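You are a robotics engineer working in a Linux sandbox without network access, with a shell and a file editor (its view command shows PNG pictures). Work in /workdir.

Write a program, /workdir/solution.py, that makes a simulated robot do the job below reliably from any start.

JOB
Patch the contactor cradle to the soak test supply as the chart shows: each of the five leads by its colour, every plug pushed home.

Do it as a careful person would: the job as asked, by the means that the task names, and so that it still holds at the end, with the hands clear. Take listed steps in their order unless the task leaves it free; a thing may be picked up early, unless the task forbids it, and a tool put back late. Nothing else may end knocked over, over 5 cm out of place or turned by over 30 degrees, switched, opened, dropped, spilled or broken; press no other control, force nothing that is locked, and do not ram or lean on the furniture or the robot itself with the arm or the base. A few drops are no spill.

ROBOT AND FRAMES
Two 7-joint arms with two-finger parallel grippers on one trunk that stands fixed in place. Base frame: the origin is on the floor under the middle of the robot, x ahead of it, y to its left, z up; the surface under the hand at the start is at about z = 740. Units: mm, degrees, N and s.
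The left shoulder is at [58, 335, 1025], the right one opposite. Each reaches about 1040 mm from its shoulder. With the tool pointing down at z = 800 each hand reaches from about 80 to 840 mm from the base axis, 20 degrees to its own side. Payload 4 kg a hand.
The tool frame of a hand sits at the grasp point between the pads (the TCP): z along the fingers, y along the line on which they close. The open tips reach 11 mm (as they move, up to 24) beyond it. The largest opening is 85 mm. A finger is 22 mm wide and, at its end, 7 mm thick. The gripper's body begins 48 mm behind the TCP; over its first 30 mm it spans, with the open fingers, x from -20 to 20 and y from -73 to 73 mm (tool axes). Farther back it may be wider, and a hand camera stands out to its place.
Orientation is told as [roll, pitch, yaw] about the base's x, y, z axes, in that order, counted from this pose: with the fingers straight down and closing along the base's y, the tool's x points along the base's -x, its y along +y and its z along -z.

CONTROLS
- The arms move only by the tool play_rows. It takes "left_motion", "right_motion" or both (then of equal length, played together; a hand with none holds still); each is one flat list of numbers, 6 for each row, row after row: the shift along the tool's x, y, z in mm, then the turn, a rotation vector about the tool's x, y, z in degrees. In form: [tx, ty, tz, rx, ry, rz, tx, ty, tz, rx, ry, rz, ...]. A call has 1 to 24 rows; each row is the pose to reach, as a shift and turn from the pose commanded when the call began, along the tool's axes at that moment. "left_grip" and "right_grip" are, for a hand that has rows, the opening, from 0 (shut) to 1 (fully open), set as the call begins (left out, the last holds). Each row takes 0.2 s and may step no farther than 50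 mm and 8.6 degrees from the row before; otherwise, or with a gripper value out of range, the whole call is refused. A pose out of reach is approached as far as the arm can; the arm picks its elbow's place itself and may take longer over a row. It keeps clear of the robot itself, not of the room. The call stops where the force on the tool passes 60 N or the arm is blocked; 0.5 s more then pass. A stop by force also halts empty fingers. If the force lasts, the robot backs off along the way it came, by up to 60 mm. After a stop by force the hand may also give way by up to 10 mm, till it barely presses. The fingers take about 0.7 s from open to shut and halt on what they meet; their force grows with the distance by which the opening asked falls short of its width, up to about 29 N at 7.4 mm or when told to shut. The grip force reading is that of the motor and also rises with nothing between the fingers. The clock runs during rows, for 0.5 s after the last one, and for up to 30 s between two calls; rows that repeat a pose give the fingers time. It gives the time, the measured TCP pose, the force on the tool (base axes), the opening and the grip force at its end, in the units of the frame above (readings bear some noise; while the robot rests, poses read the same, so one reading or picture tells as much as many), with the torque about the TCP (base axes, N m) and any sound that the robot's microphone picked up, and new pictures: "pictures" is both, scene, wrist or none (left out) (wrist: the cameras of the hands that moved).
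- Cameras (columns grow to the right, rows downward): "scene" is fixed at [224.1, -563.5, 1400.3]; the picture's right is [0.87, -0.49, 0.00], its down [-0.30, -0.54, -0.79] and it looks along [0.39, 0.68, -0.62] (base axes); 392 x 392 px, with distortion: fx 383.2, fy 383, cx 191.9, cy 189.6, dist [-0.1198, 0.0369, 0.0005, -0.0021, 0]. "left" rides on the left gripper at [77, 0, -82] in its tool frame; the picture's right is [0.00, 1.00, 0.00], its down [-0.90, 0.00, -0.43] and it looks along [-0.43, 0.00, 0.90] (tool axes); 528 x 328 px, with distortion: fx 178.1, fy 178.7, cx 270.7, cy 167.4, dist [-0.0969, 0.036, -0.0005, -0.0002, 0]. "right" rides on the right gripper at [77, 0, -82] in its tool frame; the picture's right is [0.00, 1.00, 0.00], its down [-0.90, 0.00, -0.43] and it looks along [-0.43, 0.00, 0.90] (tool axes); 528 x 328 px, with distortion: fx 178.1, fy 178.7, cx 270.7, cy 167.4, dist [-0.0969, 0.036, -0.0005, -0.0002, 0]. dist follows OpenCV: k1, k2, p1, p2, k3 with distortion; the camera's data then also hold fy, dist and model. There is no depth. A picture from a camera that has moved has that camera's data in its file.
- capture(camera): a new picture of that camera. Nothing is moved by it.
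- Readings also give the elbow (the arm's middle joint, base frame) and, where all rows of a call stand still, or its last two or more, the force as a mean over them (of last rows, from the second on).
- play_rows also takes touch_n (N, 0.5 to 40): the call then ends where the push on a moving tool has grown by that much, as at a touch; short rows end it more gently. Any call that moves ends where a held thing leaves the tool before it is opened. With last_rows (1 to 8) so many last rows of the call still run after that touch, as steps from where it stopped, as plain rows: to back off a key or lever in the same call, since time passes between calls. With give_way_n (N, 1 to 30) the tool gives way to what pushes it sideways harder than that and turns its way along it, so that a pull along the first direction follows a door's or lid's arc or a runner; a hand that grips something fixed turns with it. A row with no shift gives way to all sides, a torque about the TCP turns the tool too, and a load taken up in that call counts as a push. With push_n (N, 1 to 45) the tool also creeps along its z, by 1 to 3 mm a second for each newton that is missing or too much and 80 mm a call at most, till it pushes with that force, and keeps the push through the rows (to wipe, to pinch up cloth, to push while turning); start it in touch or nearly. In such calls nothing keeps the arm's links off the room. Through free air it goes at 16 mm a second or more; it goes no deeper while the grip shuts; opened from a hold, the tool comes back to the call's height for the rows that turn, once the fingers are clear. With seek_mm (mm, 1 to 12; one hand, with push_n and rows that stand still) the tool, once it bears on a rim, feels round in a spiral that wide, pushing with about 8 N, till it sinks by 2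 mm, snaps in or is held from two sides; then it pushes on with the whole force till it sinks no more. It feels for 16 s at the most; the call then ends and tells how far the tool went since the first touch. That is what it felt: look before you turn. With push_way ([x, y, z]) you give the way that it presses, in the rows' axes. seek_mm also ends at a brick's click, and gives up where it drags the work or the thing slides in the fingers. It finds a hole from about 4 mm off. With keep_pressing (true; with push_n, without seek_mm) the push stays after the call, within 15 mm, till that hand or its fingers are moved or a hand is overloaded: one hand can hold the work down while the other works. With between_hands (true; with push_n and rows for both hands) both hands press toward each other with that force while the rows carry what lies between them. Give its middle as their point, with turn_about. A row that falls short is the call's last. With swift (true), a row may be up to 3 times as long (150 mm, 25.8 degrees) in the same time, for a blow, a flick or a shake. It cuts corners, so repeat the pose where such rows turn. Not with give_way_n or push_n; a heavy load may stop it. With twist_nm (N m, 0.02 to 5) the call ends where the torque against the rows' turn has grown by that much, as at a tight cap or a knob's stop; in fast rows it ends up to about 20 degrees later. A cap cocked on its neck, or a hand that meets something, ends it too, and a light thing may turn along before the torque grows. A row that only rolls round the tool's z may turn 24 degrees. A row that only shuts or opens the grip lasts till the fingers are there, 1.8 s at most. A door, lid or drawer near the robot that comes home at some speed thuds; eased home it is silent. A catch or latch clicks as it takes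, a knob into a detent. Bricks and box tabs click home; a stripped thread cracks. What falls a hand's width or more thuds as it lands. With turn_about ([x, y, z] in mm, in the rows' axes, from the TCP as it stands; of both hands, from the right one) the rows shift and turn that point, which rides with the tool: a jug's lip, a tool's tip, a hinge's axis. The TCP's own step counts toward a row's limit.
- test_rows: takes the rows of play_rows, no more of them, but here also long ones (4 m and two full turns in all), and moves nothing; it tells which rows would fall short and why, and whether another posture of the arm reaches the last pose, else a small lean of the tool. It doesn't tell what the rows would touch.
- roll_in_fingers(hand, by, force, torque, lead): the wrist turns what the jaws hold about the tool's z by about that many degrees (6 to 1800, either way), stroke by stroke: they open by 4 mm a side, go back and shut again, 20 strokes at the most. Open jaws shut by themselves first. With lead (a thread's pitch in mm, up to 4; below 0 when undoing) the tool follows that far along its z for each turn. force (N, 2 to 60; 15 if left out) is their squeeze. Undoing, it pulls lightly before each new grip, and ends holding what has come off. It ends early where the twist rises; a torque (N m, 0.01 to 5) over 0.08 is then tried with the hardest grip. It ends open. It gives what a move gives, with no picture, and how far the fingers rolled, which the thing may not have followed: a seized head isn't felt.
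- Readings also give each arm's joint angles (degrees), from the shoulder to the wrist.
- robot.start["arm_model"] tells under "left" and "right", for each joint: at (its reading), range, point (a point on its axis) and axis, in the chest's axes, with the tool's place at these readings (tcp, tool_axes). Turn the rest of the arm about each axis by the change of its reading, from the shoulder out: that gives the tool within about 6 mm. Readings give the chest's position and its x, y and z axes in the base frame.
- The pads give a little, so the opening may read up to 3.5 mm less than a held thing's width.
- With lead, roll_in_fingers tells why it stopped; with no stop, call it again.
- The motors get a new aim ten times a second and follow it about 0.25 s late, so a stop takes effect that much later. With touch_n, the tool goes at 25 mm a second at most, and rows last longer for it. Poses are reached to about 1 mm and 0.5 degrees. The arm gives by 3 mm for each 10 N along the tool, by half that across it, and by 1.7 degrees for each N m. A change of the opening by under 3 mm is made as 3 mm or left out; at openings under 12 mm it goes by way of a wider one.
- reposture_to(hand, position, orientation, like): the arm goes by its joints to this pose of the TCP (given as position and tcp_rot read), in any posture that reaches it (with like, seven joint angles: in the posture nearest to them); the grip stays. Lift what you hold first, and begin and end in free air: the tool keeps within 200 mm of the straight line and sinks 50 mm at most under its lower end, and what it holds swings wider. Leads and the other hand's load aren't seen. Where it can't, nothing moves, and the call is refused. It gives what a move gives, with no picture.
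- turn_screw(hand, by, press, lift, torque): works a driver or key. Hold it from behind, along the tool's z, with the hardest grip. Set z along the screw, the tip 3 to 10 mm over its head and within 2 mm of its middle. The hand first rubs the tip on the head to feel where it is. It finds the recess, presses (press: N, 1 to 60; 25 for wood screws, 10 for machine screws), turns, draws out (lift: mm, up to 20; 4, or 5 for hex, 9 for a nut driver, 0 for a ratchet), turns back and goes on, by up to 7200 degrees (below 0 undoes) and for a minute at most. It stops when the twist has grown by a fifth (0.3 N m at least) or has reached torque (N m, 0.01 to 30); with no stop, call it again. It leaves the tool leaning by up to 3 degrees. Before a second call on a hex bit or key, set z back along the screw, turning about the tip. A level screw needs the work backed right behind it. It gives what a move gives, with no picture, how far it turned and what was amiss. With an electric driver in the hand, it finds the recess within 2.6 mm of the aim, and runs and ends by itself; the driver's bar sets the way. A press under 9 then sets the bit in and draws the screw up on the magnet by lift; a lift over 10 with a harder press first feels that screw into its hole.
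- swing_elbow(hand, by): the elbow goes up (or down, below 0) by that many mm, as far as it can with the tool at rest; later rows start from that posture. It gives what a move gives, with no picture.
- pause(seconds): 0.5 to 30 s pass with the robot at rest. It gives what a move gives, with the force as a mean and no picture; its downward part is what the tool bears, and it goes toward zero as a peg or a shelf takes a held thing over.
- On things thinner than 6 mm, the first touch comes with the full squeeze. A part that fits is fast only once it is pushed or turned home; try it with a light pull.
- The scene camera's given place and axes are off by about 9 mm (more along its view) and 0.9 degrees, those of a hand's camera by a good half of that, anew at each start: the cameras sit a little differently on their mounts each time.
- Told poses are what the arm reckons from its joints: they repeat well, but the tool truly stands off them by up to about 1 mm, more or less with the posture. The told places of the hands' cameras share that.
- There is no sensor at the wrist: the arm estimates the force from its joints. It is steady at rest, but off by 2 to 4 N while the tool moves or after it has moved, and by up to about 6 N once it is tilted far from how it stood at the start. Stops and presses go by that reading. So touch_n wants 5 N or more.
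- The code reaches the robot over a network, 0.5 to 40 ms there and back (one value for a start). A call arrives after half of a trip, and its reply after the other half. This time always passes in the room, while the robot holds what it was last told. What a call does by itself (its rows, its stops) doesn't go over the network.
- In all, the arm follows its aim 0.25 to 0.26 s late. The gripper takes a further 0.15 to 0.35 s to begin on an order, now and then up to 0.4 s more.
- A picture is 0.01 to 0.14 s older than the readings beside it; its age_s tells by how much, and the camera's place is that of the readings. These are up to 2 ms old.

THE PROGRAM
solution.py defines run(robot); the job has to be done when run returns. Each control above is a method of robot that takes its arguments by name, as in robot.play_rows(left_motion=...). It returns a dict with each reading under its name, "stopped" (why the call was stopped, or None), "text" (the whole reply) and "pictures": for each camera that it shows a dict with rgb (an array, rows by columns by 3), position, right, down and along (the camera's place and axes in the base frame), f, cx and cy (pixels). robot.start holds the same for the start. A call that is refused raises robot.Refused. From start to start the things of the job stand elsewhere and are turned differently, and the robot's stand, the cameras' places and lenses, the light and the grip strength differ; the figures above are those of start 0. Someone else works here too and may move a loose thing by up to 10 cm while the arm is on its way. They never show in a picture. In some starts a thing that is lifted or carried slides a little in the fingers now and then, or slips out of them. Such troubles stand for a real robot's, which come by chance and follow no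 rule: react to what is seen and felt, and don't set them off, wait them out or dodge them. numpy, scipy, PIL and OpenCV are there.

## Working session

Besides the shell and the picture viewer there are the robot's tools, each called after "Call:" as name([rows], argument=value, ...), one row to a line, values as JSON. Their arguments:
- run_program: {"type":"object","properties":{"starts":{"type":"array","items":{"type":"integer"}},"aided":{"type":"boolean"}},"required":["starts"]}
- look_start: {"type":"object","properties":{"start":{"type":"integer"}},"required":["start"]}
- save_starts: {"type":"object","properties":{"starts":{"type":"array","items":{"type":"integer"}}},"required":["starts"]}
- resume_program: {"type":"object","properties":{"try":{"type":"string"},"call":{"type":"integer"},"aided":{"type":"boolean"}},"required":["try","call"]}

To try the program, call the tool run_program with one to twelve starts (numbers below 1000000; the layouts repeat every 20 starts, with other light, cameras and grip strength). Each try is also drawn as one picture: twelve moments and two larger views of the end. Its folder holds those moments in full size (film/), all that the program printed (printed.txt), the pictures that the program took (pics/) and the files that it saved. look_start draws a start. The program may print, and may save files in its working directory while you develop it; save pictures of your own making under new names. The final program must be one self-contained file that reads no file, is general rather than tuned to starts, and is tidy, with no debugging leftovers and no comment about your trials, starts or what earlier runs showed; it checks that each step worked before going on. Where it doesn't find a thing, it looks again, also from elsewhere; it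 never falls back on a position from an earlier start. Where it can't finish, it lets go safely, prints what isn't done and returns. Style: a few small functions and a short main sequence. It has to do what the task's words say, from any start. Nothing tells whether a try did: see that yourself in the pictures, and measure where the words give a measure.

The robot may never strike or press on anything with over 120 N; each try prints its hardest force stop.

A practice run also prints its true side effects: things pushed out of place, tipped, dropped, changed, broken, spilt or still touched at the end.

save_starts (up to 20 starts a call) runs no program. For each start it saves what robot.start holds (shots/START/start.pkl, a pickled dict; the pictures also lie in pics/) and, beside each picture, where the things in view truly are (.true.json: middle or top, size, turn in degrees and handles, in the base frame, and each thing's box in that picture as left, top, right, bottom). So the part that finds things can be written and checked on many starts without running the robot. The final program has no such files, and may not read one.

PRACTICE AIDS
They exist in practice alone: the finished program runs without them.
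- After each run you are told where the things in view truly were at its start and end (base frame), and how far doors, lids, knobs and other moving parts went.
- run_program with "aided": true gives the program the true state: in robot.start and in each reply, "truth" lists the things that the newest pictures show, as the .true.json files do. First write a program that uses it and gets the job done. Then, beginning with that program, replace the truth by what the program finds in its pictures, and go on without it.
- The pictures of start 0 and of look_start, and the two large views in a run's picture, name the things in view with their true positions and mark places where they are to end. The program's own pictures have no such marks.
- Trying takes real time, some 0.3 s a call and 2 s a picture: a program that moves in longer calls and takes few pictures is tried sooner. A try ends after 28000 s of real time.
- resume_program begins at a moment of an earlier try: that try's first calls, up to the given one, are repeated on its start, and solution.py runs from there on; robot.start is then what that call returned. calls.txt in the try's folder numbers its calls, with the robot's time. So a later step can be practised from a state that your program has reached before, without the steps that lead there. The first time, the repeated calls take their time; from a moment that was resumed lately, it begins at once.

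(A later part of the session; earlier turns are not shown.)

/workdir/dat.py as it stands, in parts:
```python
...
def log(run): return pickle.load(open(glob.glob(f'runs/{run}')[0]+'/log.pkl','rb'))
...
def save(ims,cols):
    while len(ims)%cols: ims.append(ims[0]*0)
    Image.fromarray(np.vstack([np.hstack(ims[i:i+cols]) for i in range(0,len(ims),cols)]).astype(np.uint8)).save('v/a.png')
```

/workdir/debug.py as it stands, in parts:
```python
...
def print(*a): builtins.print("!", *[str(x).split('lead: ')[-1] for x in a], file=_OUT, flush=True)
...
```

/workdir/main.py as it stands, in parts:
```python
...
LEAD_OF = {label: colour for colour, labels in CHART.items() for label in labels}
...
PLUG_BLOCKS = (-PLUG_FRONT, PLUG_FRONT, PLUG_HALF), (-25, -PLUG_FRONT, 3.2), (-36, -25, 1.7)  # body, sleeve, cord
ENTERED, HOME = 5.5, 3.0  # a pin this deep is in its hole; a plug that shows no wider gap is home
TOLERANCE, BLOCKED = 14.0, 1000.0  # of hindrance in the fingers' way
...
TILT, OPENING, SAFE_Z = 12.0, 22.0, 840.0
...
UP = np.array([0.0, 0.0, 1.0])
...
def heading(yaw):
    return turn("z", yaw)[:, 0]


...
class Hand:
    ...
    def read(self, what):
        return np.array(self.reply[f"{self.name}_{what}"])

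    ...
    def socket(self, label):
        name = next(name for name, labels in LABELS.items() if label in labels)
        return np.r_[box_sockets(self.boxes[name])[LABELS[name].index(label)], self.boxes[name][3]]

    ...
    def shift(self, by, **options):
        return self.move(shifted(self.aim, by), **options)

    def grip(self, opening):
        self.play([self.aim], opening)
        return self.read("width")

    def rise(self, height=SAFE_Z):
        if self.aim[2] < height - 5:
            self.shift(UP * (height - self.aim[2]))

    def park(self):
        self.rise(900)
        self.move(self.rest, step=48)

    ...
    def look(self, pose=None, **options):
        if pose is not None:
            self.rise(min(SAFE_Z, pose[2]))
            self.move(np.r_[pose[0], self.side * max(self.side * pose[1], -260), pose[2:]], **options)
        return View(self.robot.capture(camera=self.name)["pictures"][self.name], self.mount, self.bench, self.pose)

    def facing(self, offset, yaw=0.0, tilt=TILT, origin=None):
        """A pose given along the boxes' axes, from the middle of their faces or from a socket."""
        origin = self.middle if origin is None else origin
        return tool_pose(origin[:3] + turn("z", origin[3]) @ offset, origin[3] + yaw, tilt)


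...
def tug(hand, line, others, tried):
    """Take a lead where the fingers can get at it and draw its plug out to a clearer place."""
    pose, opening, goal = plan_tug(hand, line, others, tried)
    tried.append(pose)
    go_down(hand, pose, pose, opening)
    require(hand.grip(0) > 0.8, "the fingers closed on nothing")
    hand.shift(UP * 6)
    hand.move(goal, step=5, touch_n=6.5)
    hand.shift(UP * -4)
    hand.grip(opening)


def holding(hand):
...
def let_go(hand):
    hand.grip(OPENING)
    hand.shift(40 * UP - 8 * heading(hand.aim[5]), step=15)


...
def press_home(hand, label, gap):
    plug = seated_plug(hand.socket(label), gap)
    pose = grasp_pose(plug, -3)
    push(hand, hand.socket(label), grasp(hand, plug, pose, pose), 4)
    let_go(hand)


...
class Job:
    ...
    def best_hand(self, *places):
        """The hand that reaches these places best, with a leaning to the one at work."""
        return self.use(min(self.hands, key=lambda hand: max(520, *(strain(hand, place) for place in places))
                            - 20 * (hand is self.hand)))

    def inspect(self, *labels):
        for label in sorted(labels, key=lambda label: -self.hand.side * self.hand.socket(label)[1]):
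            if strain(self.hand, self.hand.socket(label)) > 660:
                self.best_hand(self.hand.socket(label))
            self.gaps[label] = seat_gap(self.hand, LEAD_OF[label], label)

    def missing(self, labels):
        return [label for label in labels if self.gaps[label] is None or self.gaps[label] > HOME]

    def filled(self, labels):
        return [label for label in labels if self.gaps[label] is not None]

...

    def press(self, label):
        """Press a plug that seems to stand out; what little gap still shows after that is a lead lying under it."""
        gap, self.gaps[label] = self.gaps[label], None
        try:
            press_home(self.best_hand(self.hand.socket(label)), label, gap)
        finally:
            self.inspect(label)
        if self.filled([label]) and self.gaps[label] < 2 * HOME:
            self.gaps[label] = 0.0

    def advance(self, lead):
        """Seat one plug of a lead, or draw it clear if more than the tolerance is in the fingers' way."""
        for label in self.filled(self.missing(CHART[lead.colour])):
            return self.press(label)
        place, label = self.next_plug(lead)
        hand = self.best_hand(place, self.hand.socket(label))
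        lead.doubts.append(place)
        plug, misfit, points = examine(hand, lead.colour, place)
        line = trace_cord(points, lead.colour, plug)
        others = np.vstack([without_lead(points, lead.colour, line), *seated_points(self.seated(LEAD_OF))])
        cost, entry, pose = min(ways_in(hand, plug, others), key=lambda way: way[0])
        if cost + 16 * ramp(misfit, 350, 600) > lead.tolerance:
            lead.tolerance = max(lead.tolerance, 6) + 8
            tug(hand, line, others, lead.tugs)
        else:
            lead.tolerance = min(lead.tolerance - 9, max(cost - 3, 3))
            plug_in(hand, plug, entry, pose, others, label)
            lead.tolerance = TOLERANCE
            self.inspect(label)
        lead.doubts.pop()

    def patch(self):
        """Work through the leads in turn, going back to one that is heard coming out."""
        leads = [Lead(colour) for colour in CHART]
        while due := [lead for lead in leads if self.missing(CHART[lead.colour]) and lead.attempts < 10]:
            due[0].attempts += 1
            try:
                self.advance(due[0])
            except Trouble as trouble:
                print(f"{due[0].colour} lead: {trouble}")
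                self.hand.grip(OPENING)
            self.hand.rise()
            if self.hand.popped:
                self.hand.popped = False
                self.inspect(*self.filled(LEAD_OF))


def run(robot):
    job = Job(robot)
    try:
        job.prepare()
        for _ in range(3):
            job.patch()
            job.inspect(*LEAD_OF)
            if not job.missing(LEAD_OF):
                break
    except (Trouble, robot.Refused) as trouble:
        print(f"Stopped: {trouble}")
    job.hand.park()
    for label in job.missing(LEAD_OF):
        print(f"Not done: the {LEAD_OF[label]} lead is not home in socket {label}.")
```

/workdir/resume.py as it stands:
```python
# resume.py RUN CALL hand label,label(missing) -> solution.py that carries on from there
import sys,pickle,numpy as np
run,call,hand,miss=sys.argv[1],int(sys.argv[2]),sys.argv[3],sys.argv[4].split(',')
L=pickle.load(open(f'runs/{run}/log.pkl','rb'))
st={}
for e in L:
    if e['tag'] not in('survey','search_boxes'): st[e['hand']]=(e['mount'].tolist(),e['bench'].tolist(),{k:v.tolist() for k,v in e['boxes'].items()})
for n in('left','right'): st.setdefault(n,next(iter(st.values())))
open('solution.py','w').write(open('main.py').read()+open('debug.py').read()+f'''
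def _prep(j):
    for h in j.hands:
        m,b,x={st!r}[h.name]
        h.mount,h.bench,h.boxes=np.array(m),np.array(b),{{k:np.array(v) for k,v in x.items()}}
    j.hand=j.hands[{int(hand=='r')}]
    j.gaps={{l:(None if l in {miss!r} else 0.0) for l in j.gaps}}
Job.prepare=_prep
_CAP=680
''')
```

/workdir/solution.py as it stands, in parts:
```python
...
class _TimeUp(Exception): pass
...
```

View /workdir/v/a.png

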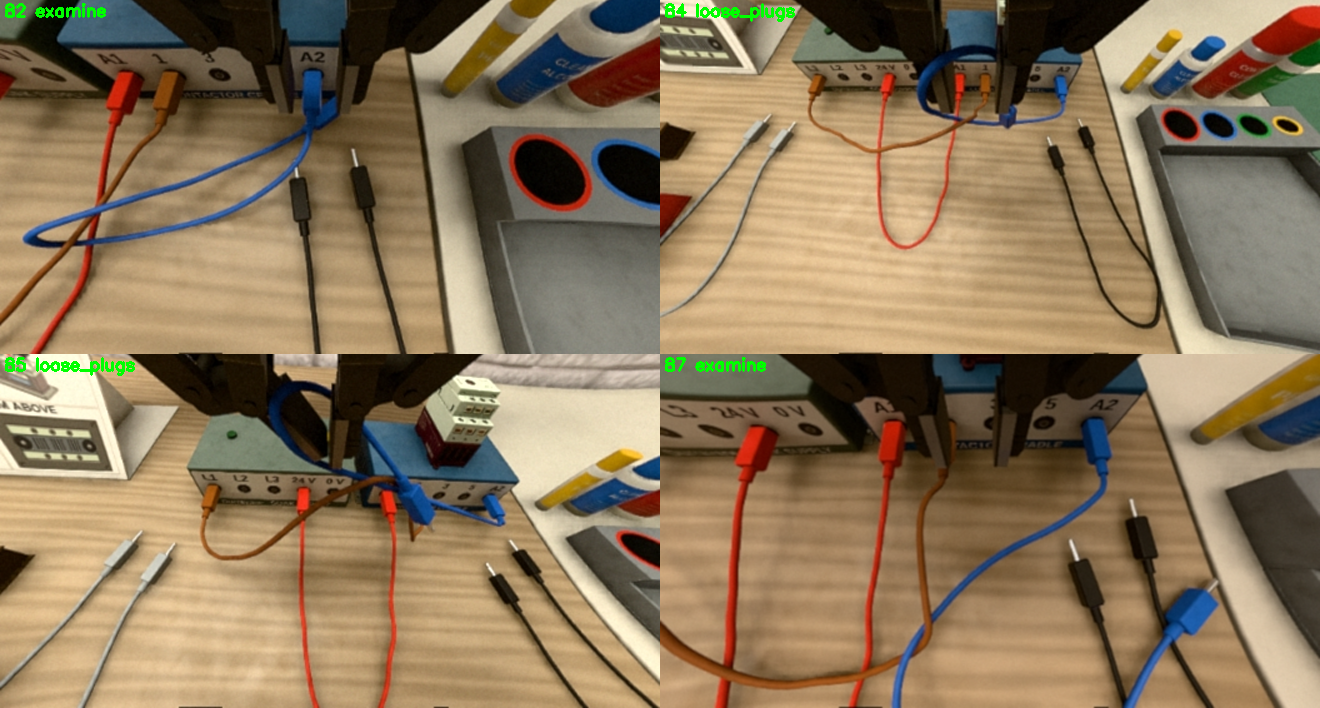

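```bash
cd /workdir && for x in "013_start16 34[1-7]" "014_start36 50[3-9]" "013_start0 59[3-7]" "014_start31 (31[4-7]|62[1-2])"; do set -- $x; echo $1; grep -E "^  $2 " runs/$1/log.txt | sed -E 's/ e \[[^]]*\]//' | cut -c1-115; done; python - <<'E'
from dat import *
ims=[]
for run,c in (('013_start16',346),('014_start36',508),('013_start0',596),('020_start44',319)):
    L=log(run); k=[e for e in L if e['call']>c][0]
    ims.append(cv2.resize(k['pic']['rgb'][130:328,170:370],None,fx=1.7,fy=1.7,interpolation=cv2.INTER_CUBIC)[::-1,::-1])
save(ims,4)
E
```

```text
013_start16
  341 r 429s tug [457.3   8.9 773.4  -0.    0.  -50.1] F [-2.7  0.1 -1.9] w 3.2 
  342 r 432s tug [393.4  -2.3 773.3   0.    0.   10. ] F [ 4.9  2.2 -1. ] w 3.2 
  343 r 433s tug [394.3  -1.9 768.5   0.   -0.1  10. ] F [5.  2.6 1.3] w 3.2 
  344 r 435s tug [395.1  -1.6 768.8   0.1  -0.2   9.9] F [ 0.8  0.2 -1.4] w 16.1 
  345 r 436s patch [395.1  -1.6 840.    0.1  -0.2   9.9] F [11.4  2.  -4.1] w 16.1 
  346 r 438s loose_plugs [446.1  24.  948.1   0.    0.   -0.2] F [ 17.6 -11.3 -27.4] w 22.8 
014_start36
  503 l 630s tug [510.6 268.2 771.3   0.1   0.   34.7] F [-1.2 -0.3 -1.2] w 3.2 
  504 l 632s tug [523.4 295.3 771.5   0.    0.   34.8] F [ 0.  -4.7 -1. ] w 3.2 stopped in row 7 (left hand): the f
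  505 l 633s tug [524.9 289.3 768.6  -0.4   0.   34.1] F [ 0.4 -3.4  1.6] w 3.2 
  506 l 635s tug [525.  289.2 768.8  -0.4  -0.   34.1] F [-2.7  1.1 -0.1] w 15.1 
  507 l 636s patch [525.  289.2 840.   -0.4  -0.   34.1] F [  2.7  -9.  -17.4] w 16.8 
  508 l 637s loose_plugs [523.6 284.2 840.   -0.7   0.7  33.6] F [  5.6 -12.  -25.7] w 17.2 
  509 l 639s loose_plugs [445.6  24.9 948.    0.    0.    0.4] F [-0.8  0.6  0.2] w 22.4 
013_start0
  593 l 761s tug [500.9 161.  773.5   0.    0.   -8.2] F [ 3.5 -0.2 -1.6] w 2.9 stopped in row 5 (left hand): the f
  594 l 762s tug [528.3 160.8 768.   -0.1  -0.3  27.4] F [3.3 0.1 0.5] w 2.9 
  595 l 763s tug [528.2 160.8 768.4  -0.1  -0.3  27.4] F [2.8 1.8 0.6] w 15.6 
  596 l 764s patch [528.2 160.8 840.   -0.1  -0.3  27.4] F [ 19.6   5.1 -39.3] w 16.4 
  597 l 765s seat_gap [532.3 170.8 840.    1.   -0.5  28.4] F [ 0.2 -0.8 -0.4] w 16.1 
014_start31
  314 l 402s grasp [544.7 -29.8 771.    0.1  -7.  -47.2] F [2.3 1.  1.5] w 13.1 
  315 l 404s plug_in [510.8   6.9 774.    0.1  -7.  -47.2] F [2.9 0.8 1.5] w 13.1 stopped in row 3 (left hand): the
  316 l 405s plug_in [543.7 -18.  840.    0.6  -8.8 -47.1] F [ 16.5  -4.1 -16. ] w 13.1 
  317 l 406s insert [556.2  67.8 838.    0.  -12.    0. ] F [-1.4 -1.   0.4] w 0.0 stopped in row 1 (left hand): th
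  621 r 802s let_go [615.1  68.  842.    0.1 -11.9   0.1] F [ 1.6 -2.8 -4.2] w 22.4 
  622 r 803s park [615.2  67.5 900.    0.1 -11.9   0.1] F [ -4.4 -13.4 -13.1] w 23.7 
```

View /workdir/v/a.png

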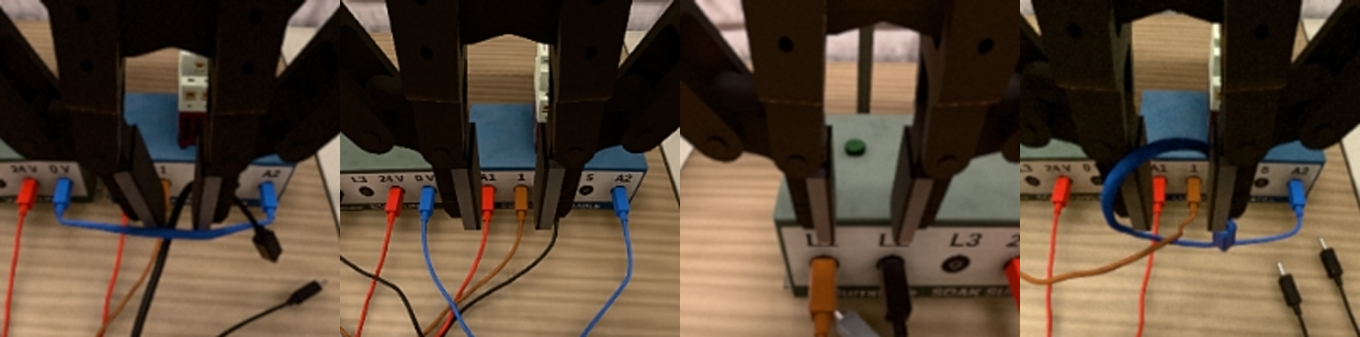

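```bash
cd /workdir && python - <<'E'
s=open('main.py').read()
def rep(a,b):
    global s
    assert s.count(a)==1,(a,s.count(a))
    s=s.replace(a,b)
rep('''    def park(self):''','''    def slacken(self, least):
        """Go a little way with a sideways pull on the fingers, if it is at least this strong."""
        pull = self.read("force") * [1, 1, 0]
        if np.linalg.norm(pull) > least:
            self.shift(18 * pull / np.linalg.norm(pull), step=5, touch_n=7)

    def withdraw(self):
        """Rise with open fingers, giving slack to any cord that has caught on them."""
        for _ in range(5):
            if self.aim[2] > SAFE_Z - 5 or self.shift(UP * (SAFE_Z - self.aim[2]), step=5, touch_n=7):
                return
            self.slacken(1)
        self.rise()

    def park(self):''')
rep('''    hand.shift(UP * -4)
    hand.grip(opening)
''','''    hand.shift(UP * -4)
    hand.grip(opening)
    hand.slacken(2.5)
''')
rep('''    hand.shift(40 * UP - 8 * heading(hand.aim[5]), step=15)
''','''    hand.shift(20 * UP - 8 * heading(hand.aim[5]), step=10)
    hand.withdraw()
''')
rep('''                self.hand.grip(OPENING)
            self.hand.rise()
''','''                self.hand.grip(OPENING)
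            self.hand.withdraw()
''')
open('main.py','w').write(s)
E
cat > rel.sh <<'E'
python resume.py $1 0 $2 5; cat >> solution.py <<'X'
def _patch(j):
    h = j.hand; _STACK.append('t')
    h.grip(15); h.slacken(2.5); h.withdraw(); h.look()
    for x, y, t in ((-150, -60, 0), (-90, 90, 12)): h.look(h.facing([x, y, 170], tilt=t), opening=OPENING)
    raise _TimeUp()
Job.patch = _patch
X
E
sh rel.sh 020_start44 r
```

```text
(no output)
```

Call:
resume_program(try="020_start44", call=316)

```text
start 44: the program ran to its end; ended at 417 s after 8 calls; force stops 0; side effects: soak blue lead is still touched; picture: runs/021_start44/film.png
truly, at the start (base frame, mm): brown lead middle [300.0, -40.0, 744.0]; brown plug middle [408.0, 56.0, 746.0], turned -58.0 degrees; brown plug middle [403.0, 2.0, 746.0], turned -45.0 degrees; black lead middle [340.0, -180.0, 743.0]; black plug middle [461.0, -132.0, 746.0], turned -79.0 degrees; black plug middle [470.0, -179.0, 746.0], turned -79.0 degrees; grey lead middle [341.0, 307.0, 743.0]; grey plug middle [472.0, 307.0, 746.0], turned -108.0 degrees; grey plug middle [458.0, 262.0, 746.0], turned -108.0 degrees; red lead middle [358.0, 198.0, 743.0]; red plug middle [487.0, 180.0, 746.0], turned -109.0 degrees; red plug middle [471.0, 134.0, 746.0], turned -109.0 degrees; blue lead middle [365.0, -85.0, 744.0]; blue plug middle [492.0, -68.0, 746.0], turned -91.0 degrees; blue plug middle [494.0, -95.0, 746.0], turned -86.0 degrees; grease pen middle [560.0, -270.0, 795.0], turned -90.0 degrees
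truly, at the end (base frame, mm): brown lead middle [463.0, 88.0, 830.0]; brown plug middle [532.0, 212.0, 778.0], turned -89.0 degrees; brown plug middle [532.0, -34.0, 778.0], turned -90.0 degrees; black lead middle [331.0, -188.0, 743.0]; black plug middle [438.0, -130.0, 746.0], turned -76.0 degrees; black plug middle [470.0, -179.0, 746.0], turned -79.0 degrees; grey lead middle [341.0, 307.0, 743.0]; grey plug middle [472.0, 307.0, 746.0], turned -108.0 degrees; grey plug middle [458.0, 262.0, 746.0], turned -108.0 degrees; red lead middle [407.0, 56.0, 758.0]; red plug middle [532.0, 104.0, 778.0], turned -90.0 degrees; red plug middle [532.0, 2.0, 778.0], turned -90.0 degrees; blue lead middle [479.0, 29.0, 874.0]; blue plug middle [514.0, 129.0, 859.0], turned -144.0 degrees; blue plug middle [532.0, -141.0, 779.0], turned -177.0 degrees; black thumb nut middle [390.0, 539.0, 855.0], turned -90.0 degrees
```

```bash
cd /workdir && grep -E "^  " runs/021_start44/log.txt | sed -E 's/ e \[[^]]*\]//' | cut -c1-115; sh rel.sh 014_start36 l
```

```text
  1 r 407s t [406.2 -76.8 768.3   0.1  -0.3 -56.5] F [ 4.  -0.2  2.1] w 14.8 
  2 r 409s t [424.2 -77.7 768.3   0.1  -0.3 -56.5] F [-1.1  0.2  0.8] w 14.8 
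  3 r 413s t [423.8 -77.6 840.    0.1  -0.2 -56.5] F [-0.1  0.2 -0.7] w 14.8 
  5 r 415s t [396.  -24.7 948.1   0.    0.    0.1] F [ 0.2 -0.2 -1. ] w 21.5 
  7 r 417s t [455.8 125.3 948.1   0.  -12.    0.1] F [  4.1 -29.9 -15.1] w 22.0 
```

Call:
resume_program(try="014_start36", call=505)

```text
start 36: the program ran to its end; ended at 646 s after 10 calls; force stops 0; side effects: none; picture: runs/022_start36/film.png
truly, at the start (base frame, mm): brown lead middle [412.0, 80.0, 743.0]; brown plug middle [538.0, 112.0, 746.0], turned -86.0 degrees; brown plug middle [541.0, 64.0, 746.0], turned -86.0 degrees; black lead middle [379.0, -157.0, 743.0]; black plug middle [490.0, -102.0, 747.0], turned -80.0 degrees; black plug middle [511.0, -137.0, 746.0], turned -73.0 degrees; grey lead middle [406.0, 262.0, 744.0]; grey plug middle [521.0, 304.0, 746.0], turned -81.0 degrees; grey plug middle [541.0, 266.0, 746.0], turned -87.0 degrees; red lead middle [405.0, 229.0, 745.0]; red plug middle [545.0, 206.0, 746.0], turned -104.0 degrees; red plug middle [504.0, 165.0, 746.0], turned -105.0 degrees; blue lead middle [419.0, -77.0, 744.0]; blue plug middle [522.0, 6.0, 746.0], turned -62.0 degrees; blue plug middle [541.0, -37.0, 746.0], turned -60.0 degrees; grease pen middle [610.0, -220.0, 795.0], turned -90.0 degrees
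truly, at the end (base frame, mm): brown lead middle [482.0, 153.0, 760.0]; brown plug middle [582.0, 262.0, 778.0], turned -90.0 degrees; brown plug middle [582.0, 16.0, 778.0], turned -90.0 degrees; black lead middle [486.0, 101.0, 770.0]; black plug middle [582.0, -20.0, 778.0], turned -90.0 degrees; black plug middle [582.0, 226.0, 778.0], turned -90.0 degrees; grey lead middle [442.0, 237.0, 744.0]; grey plug middle [519.0, 324.0, 746.0], turned -61.0 degrees; grey plug middle [560.0, 313.0, 746.0], turned -55.0 degrees; red lead middle [463.0, 128.0, 755.0]; red plug middle [582.0, 154.0, 778.0], turned -90.0 degrees; red plug middle [582.0, 52.0, 778.0], turned -90.0 degrees; blue lead middle [466.0, 10.0, 760.0]; blue plug middle [582.0, 118.0, 778.0], turned -90.0 degrees; blue plug middle [582.0, -92.0, 778.0], turned -90.0 degrees; cleaning caddy middle [425.0, -320.0, 759.0], turned -90.0 degrees
```

```bash
cd /workdir && grep -E "^  " runs/022_start36/log.txt | sed -E 's/ e \[[^]]*\]//' | cut -c1-115; python - <<'E'
from dat import *
ims=[]
for run in ('021_start44','022_start36'):
    for k in log(run)[:2]:
        ims.append(cv2.resize(k['pic']['rgb'][110:328,160:380],None,fx=1.4,fy=1.4,interpolation=cv2.INTER_CUBIC)[::-1,::-1])
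save(ims,4)
E
```

```text
  1 l 635s t [525.3 289.1 769.2  -0.5  -0.1  34.1] F [-2.8  1.1  0. ] w 15.1 
  2 l 636s t [508.5 295.7 769.2  -0.5  -0.1  34.1] F [ 0.1 -2.8  0.4] w 15.6 stopped in row 4 (left hand): the forc
  3 l 638s t [518.  291.5 840.   -0.4  -0.1  34.1] F [ 1.2 -4.4 -2.1] w 16.0 stopped in row 8 (left hand): the forc
  4 l 640s t [522.6 273.  793.4  -0.4   0.2  33.8] F [-1.6  0.1 -1.8] w 15.1 
  5 l 642s t [522.5 273.8 840.   -0.4   0.2  33.9] F [-1.2  0.5 -0.8] w 15.1 
  7 l 645s t [445.6  24.9 948.    0.    0.    0.4] F [-0.4  1.5 -0.6] w 22.4 
  9 l 646s t [504.5 175.3 948.    0.  -12.    0.4] F [-0.9 -0.7 -1.1] w 22.4 
```

View /workdir/v/a.png

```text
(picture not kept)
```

```bash
cd /workdir && python - <<'E'
s=open('main.py').read()
def rep(a,b):
    global s
    assert s.count(a)==1,(a,s.count(a))
    s=s.replace(a,b)
a=s.index("    def press(self, label):"); b=s.index("    def advance(")
s=s[:a]+'''    def press(self, label):
        """Press a plug that stands out at a second look; a small gap seen after that is a lead lying under it."""
        self.inspect(label)
        if self.filled(self.missing([label])):
            press_home(self.best_hand(self.hand.socket(label)), label, self.gaps[label])
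            self.inspect(label)
            if self.filled([label]) and self.gaps[label] < PRESSED:
                self.gaps[label] = 0.0

'''+s[b:]
rep("ENTERED, HOME = 5.5, 3.0  # a pin this deep is in its hole; a plug that shows no wider gap is home",
    "ENTERED = 5.5  # a pin this deep is in its hole\nHOME, PRESSED = 3.0, 7.0  # the widest gap that a plug may seem to show when home, before and after a second press")
rep('''            if self.hand.popped:
                self.hand.popped = False
                self.inspect(*self.filled(LEAD_OF))
''','''            self.recheck()
''')
rep('''    def missing(self, labels):''','''    def recheck(self):
        """Look at the plugged sockets again if a plug was heard coming out."""
        if any(hand.popped for hand in self.hands):
            for hand in self.hands:
                hand.popped = False
            self.inspect(*self.filled(LEAD_OF))

    def missing(self, labels):''')
rep('''            job.inspect(*LEAD_OF)
''','''            job.inspect(*LEAD_OF)
            job.hand.park()
            job.recheck()
''')
rep("            except Trouble as trouble:\n                print(f\"{due","            except (Trouble, self.hand.robot.Refused) as trouble:\n                print(f\"{due")
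open('main.py','w').write(s)
E
python - <<'E'
import re,glob,numpy as np
res=[]
for run in sorted(glob.glob('/workdir/runs/0[12][0345]_start*')):
    try: lines=open(run+'/log.txt').read().split('\n')
    except: continue
    pre=[];cur=0;nos=0;dep=[]
    for l in lines:
        m=re.match(r'  (\d+) (.) \d+s push .* F \[(.*?)\] w',l)
        if m:
            if 'snap' in l: pre.append(cur)
            cur=max(cur,-float(m[3].split()[0]))
        if l.startswith('P '):
            cur=0; d=float(re.match(r'P (-?[\d.]+)',l)[1])
            if d>5.5 and 's' not in l: nos+=1
            if 's' in l: dep.append(d)
    if pre: res.append(f"{run[14:].replace('_start','/')}:{np.median(pre):.0f},{max(pre):.0f},{max(dep):.0f}"+(f'!{nos}' if nos else ''))
print(' '.join(res))
E
awk 'length>120' main.py
```

```text
Traceback (most recent call last):
  File "<stdin>", line 13, in <module>
TypeError: 'NoneType' object is not subscriptable
```

```bash
cd /workdir && python - <<'E'
import re,glob,numpy as np
res=[]
for run in sorted(glob.glob('/workdir/runs/0[12][045]_start*')):
    if run[14:17] not in('014','015','020'): continue
    lines=open(run+'/log.txt').read().split('\n')
    pre=[];cur=0;nos=0;dep=[]
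    for l in lines:
        m=re.match(r'  (\d+) (.) \d+s push .* F \[(.*?)\] w',l)
        if m:
            if 'snap' in l: pre.append(cur)
            cur=max(cur,-float(m[3].split()[0]))
        m=re.match(r'P (-?[\d.]+)(s?)',l)
        if m:
            cur=0; d=float(m[1])
            if d>5.5 and not m[2]: nos+=1
            if m[2]: dep.append(d)
    if pre: res.append(f"{run[23:]}:{max(pre):.0f},{max(dep):.0f}"+(f'!{nos}' if nos else ''))
print(' '.join(res))
E
```

```text
0:19,18 23:19,18 24:17,17!8 26:20,18 28:20,17 30:19,18 31:21,18!1 35:18,17 36:22,17 37:21,17 38:20,18 24:18,17!2 32:24,18 40:19,18 41:19,18 42:21,17 45:19,17 47:18,18 49:20,18 53:22,20 56:20,18 59:21,17 60:21,18 100:20,17 120:23,18 44:30,17 46:20,18 54:24,17 64:20,17 69:21,18 73:21,17 76:24,17 80:24,17 93:20,20 96:26,17
```

```bash
cd /workdir && cp main.py main_v7.py && cp main.py solution.py && python -c "import solution" && wc -l solution.py && grep -nE "open\(|pickle|truth" solution.py
```

```text
894 solution.py
```

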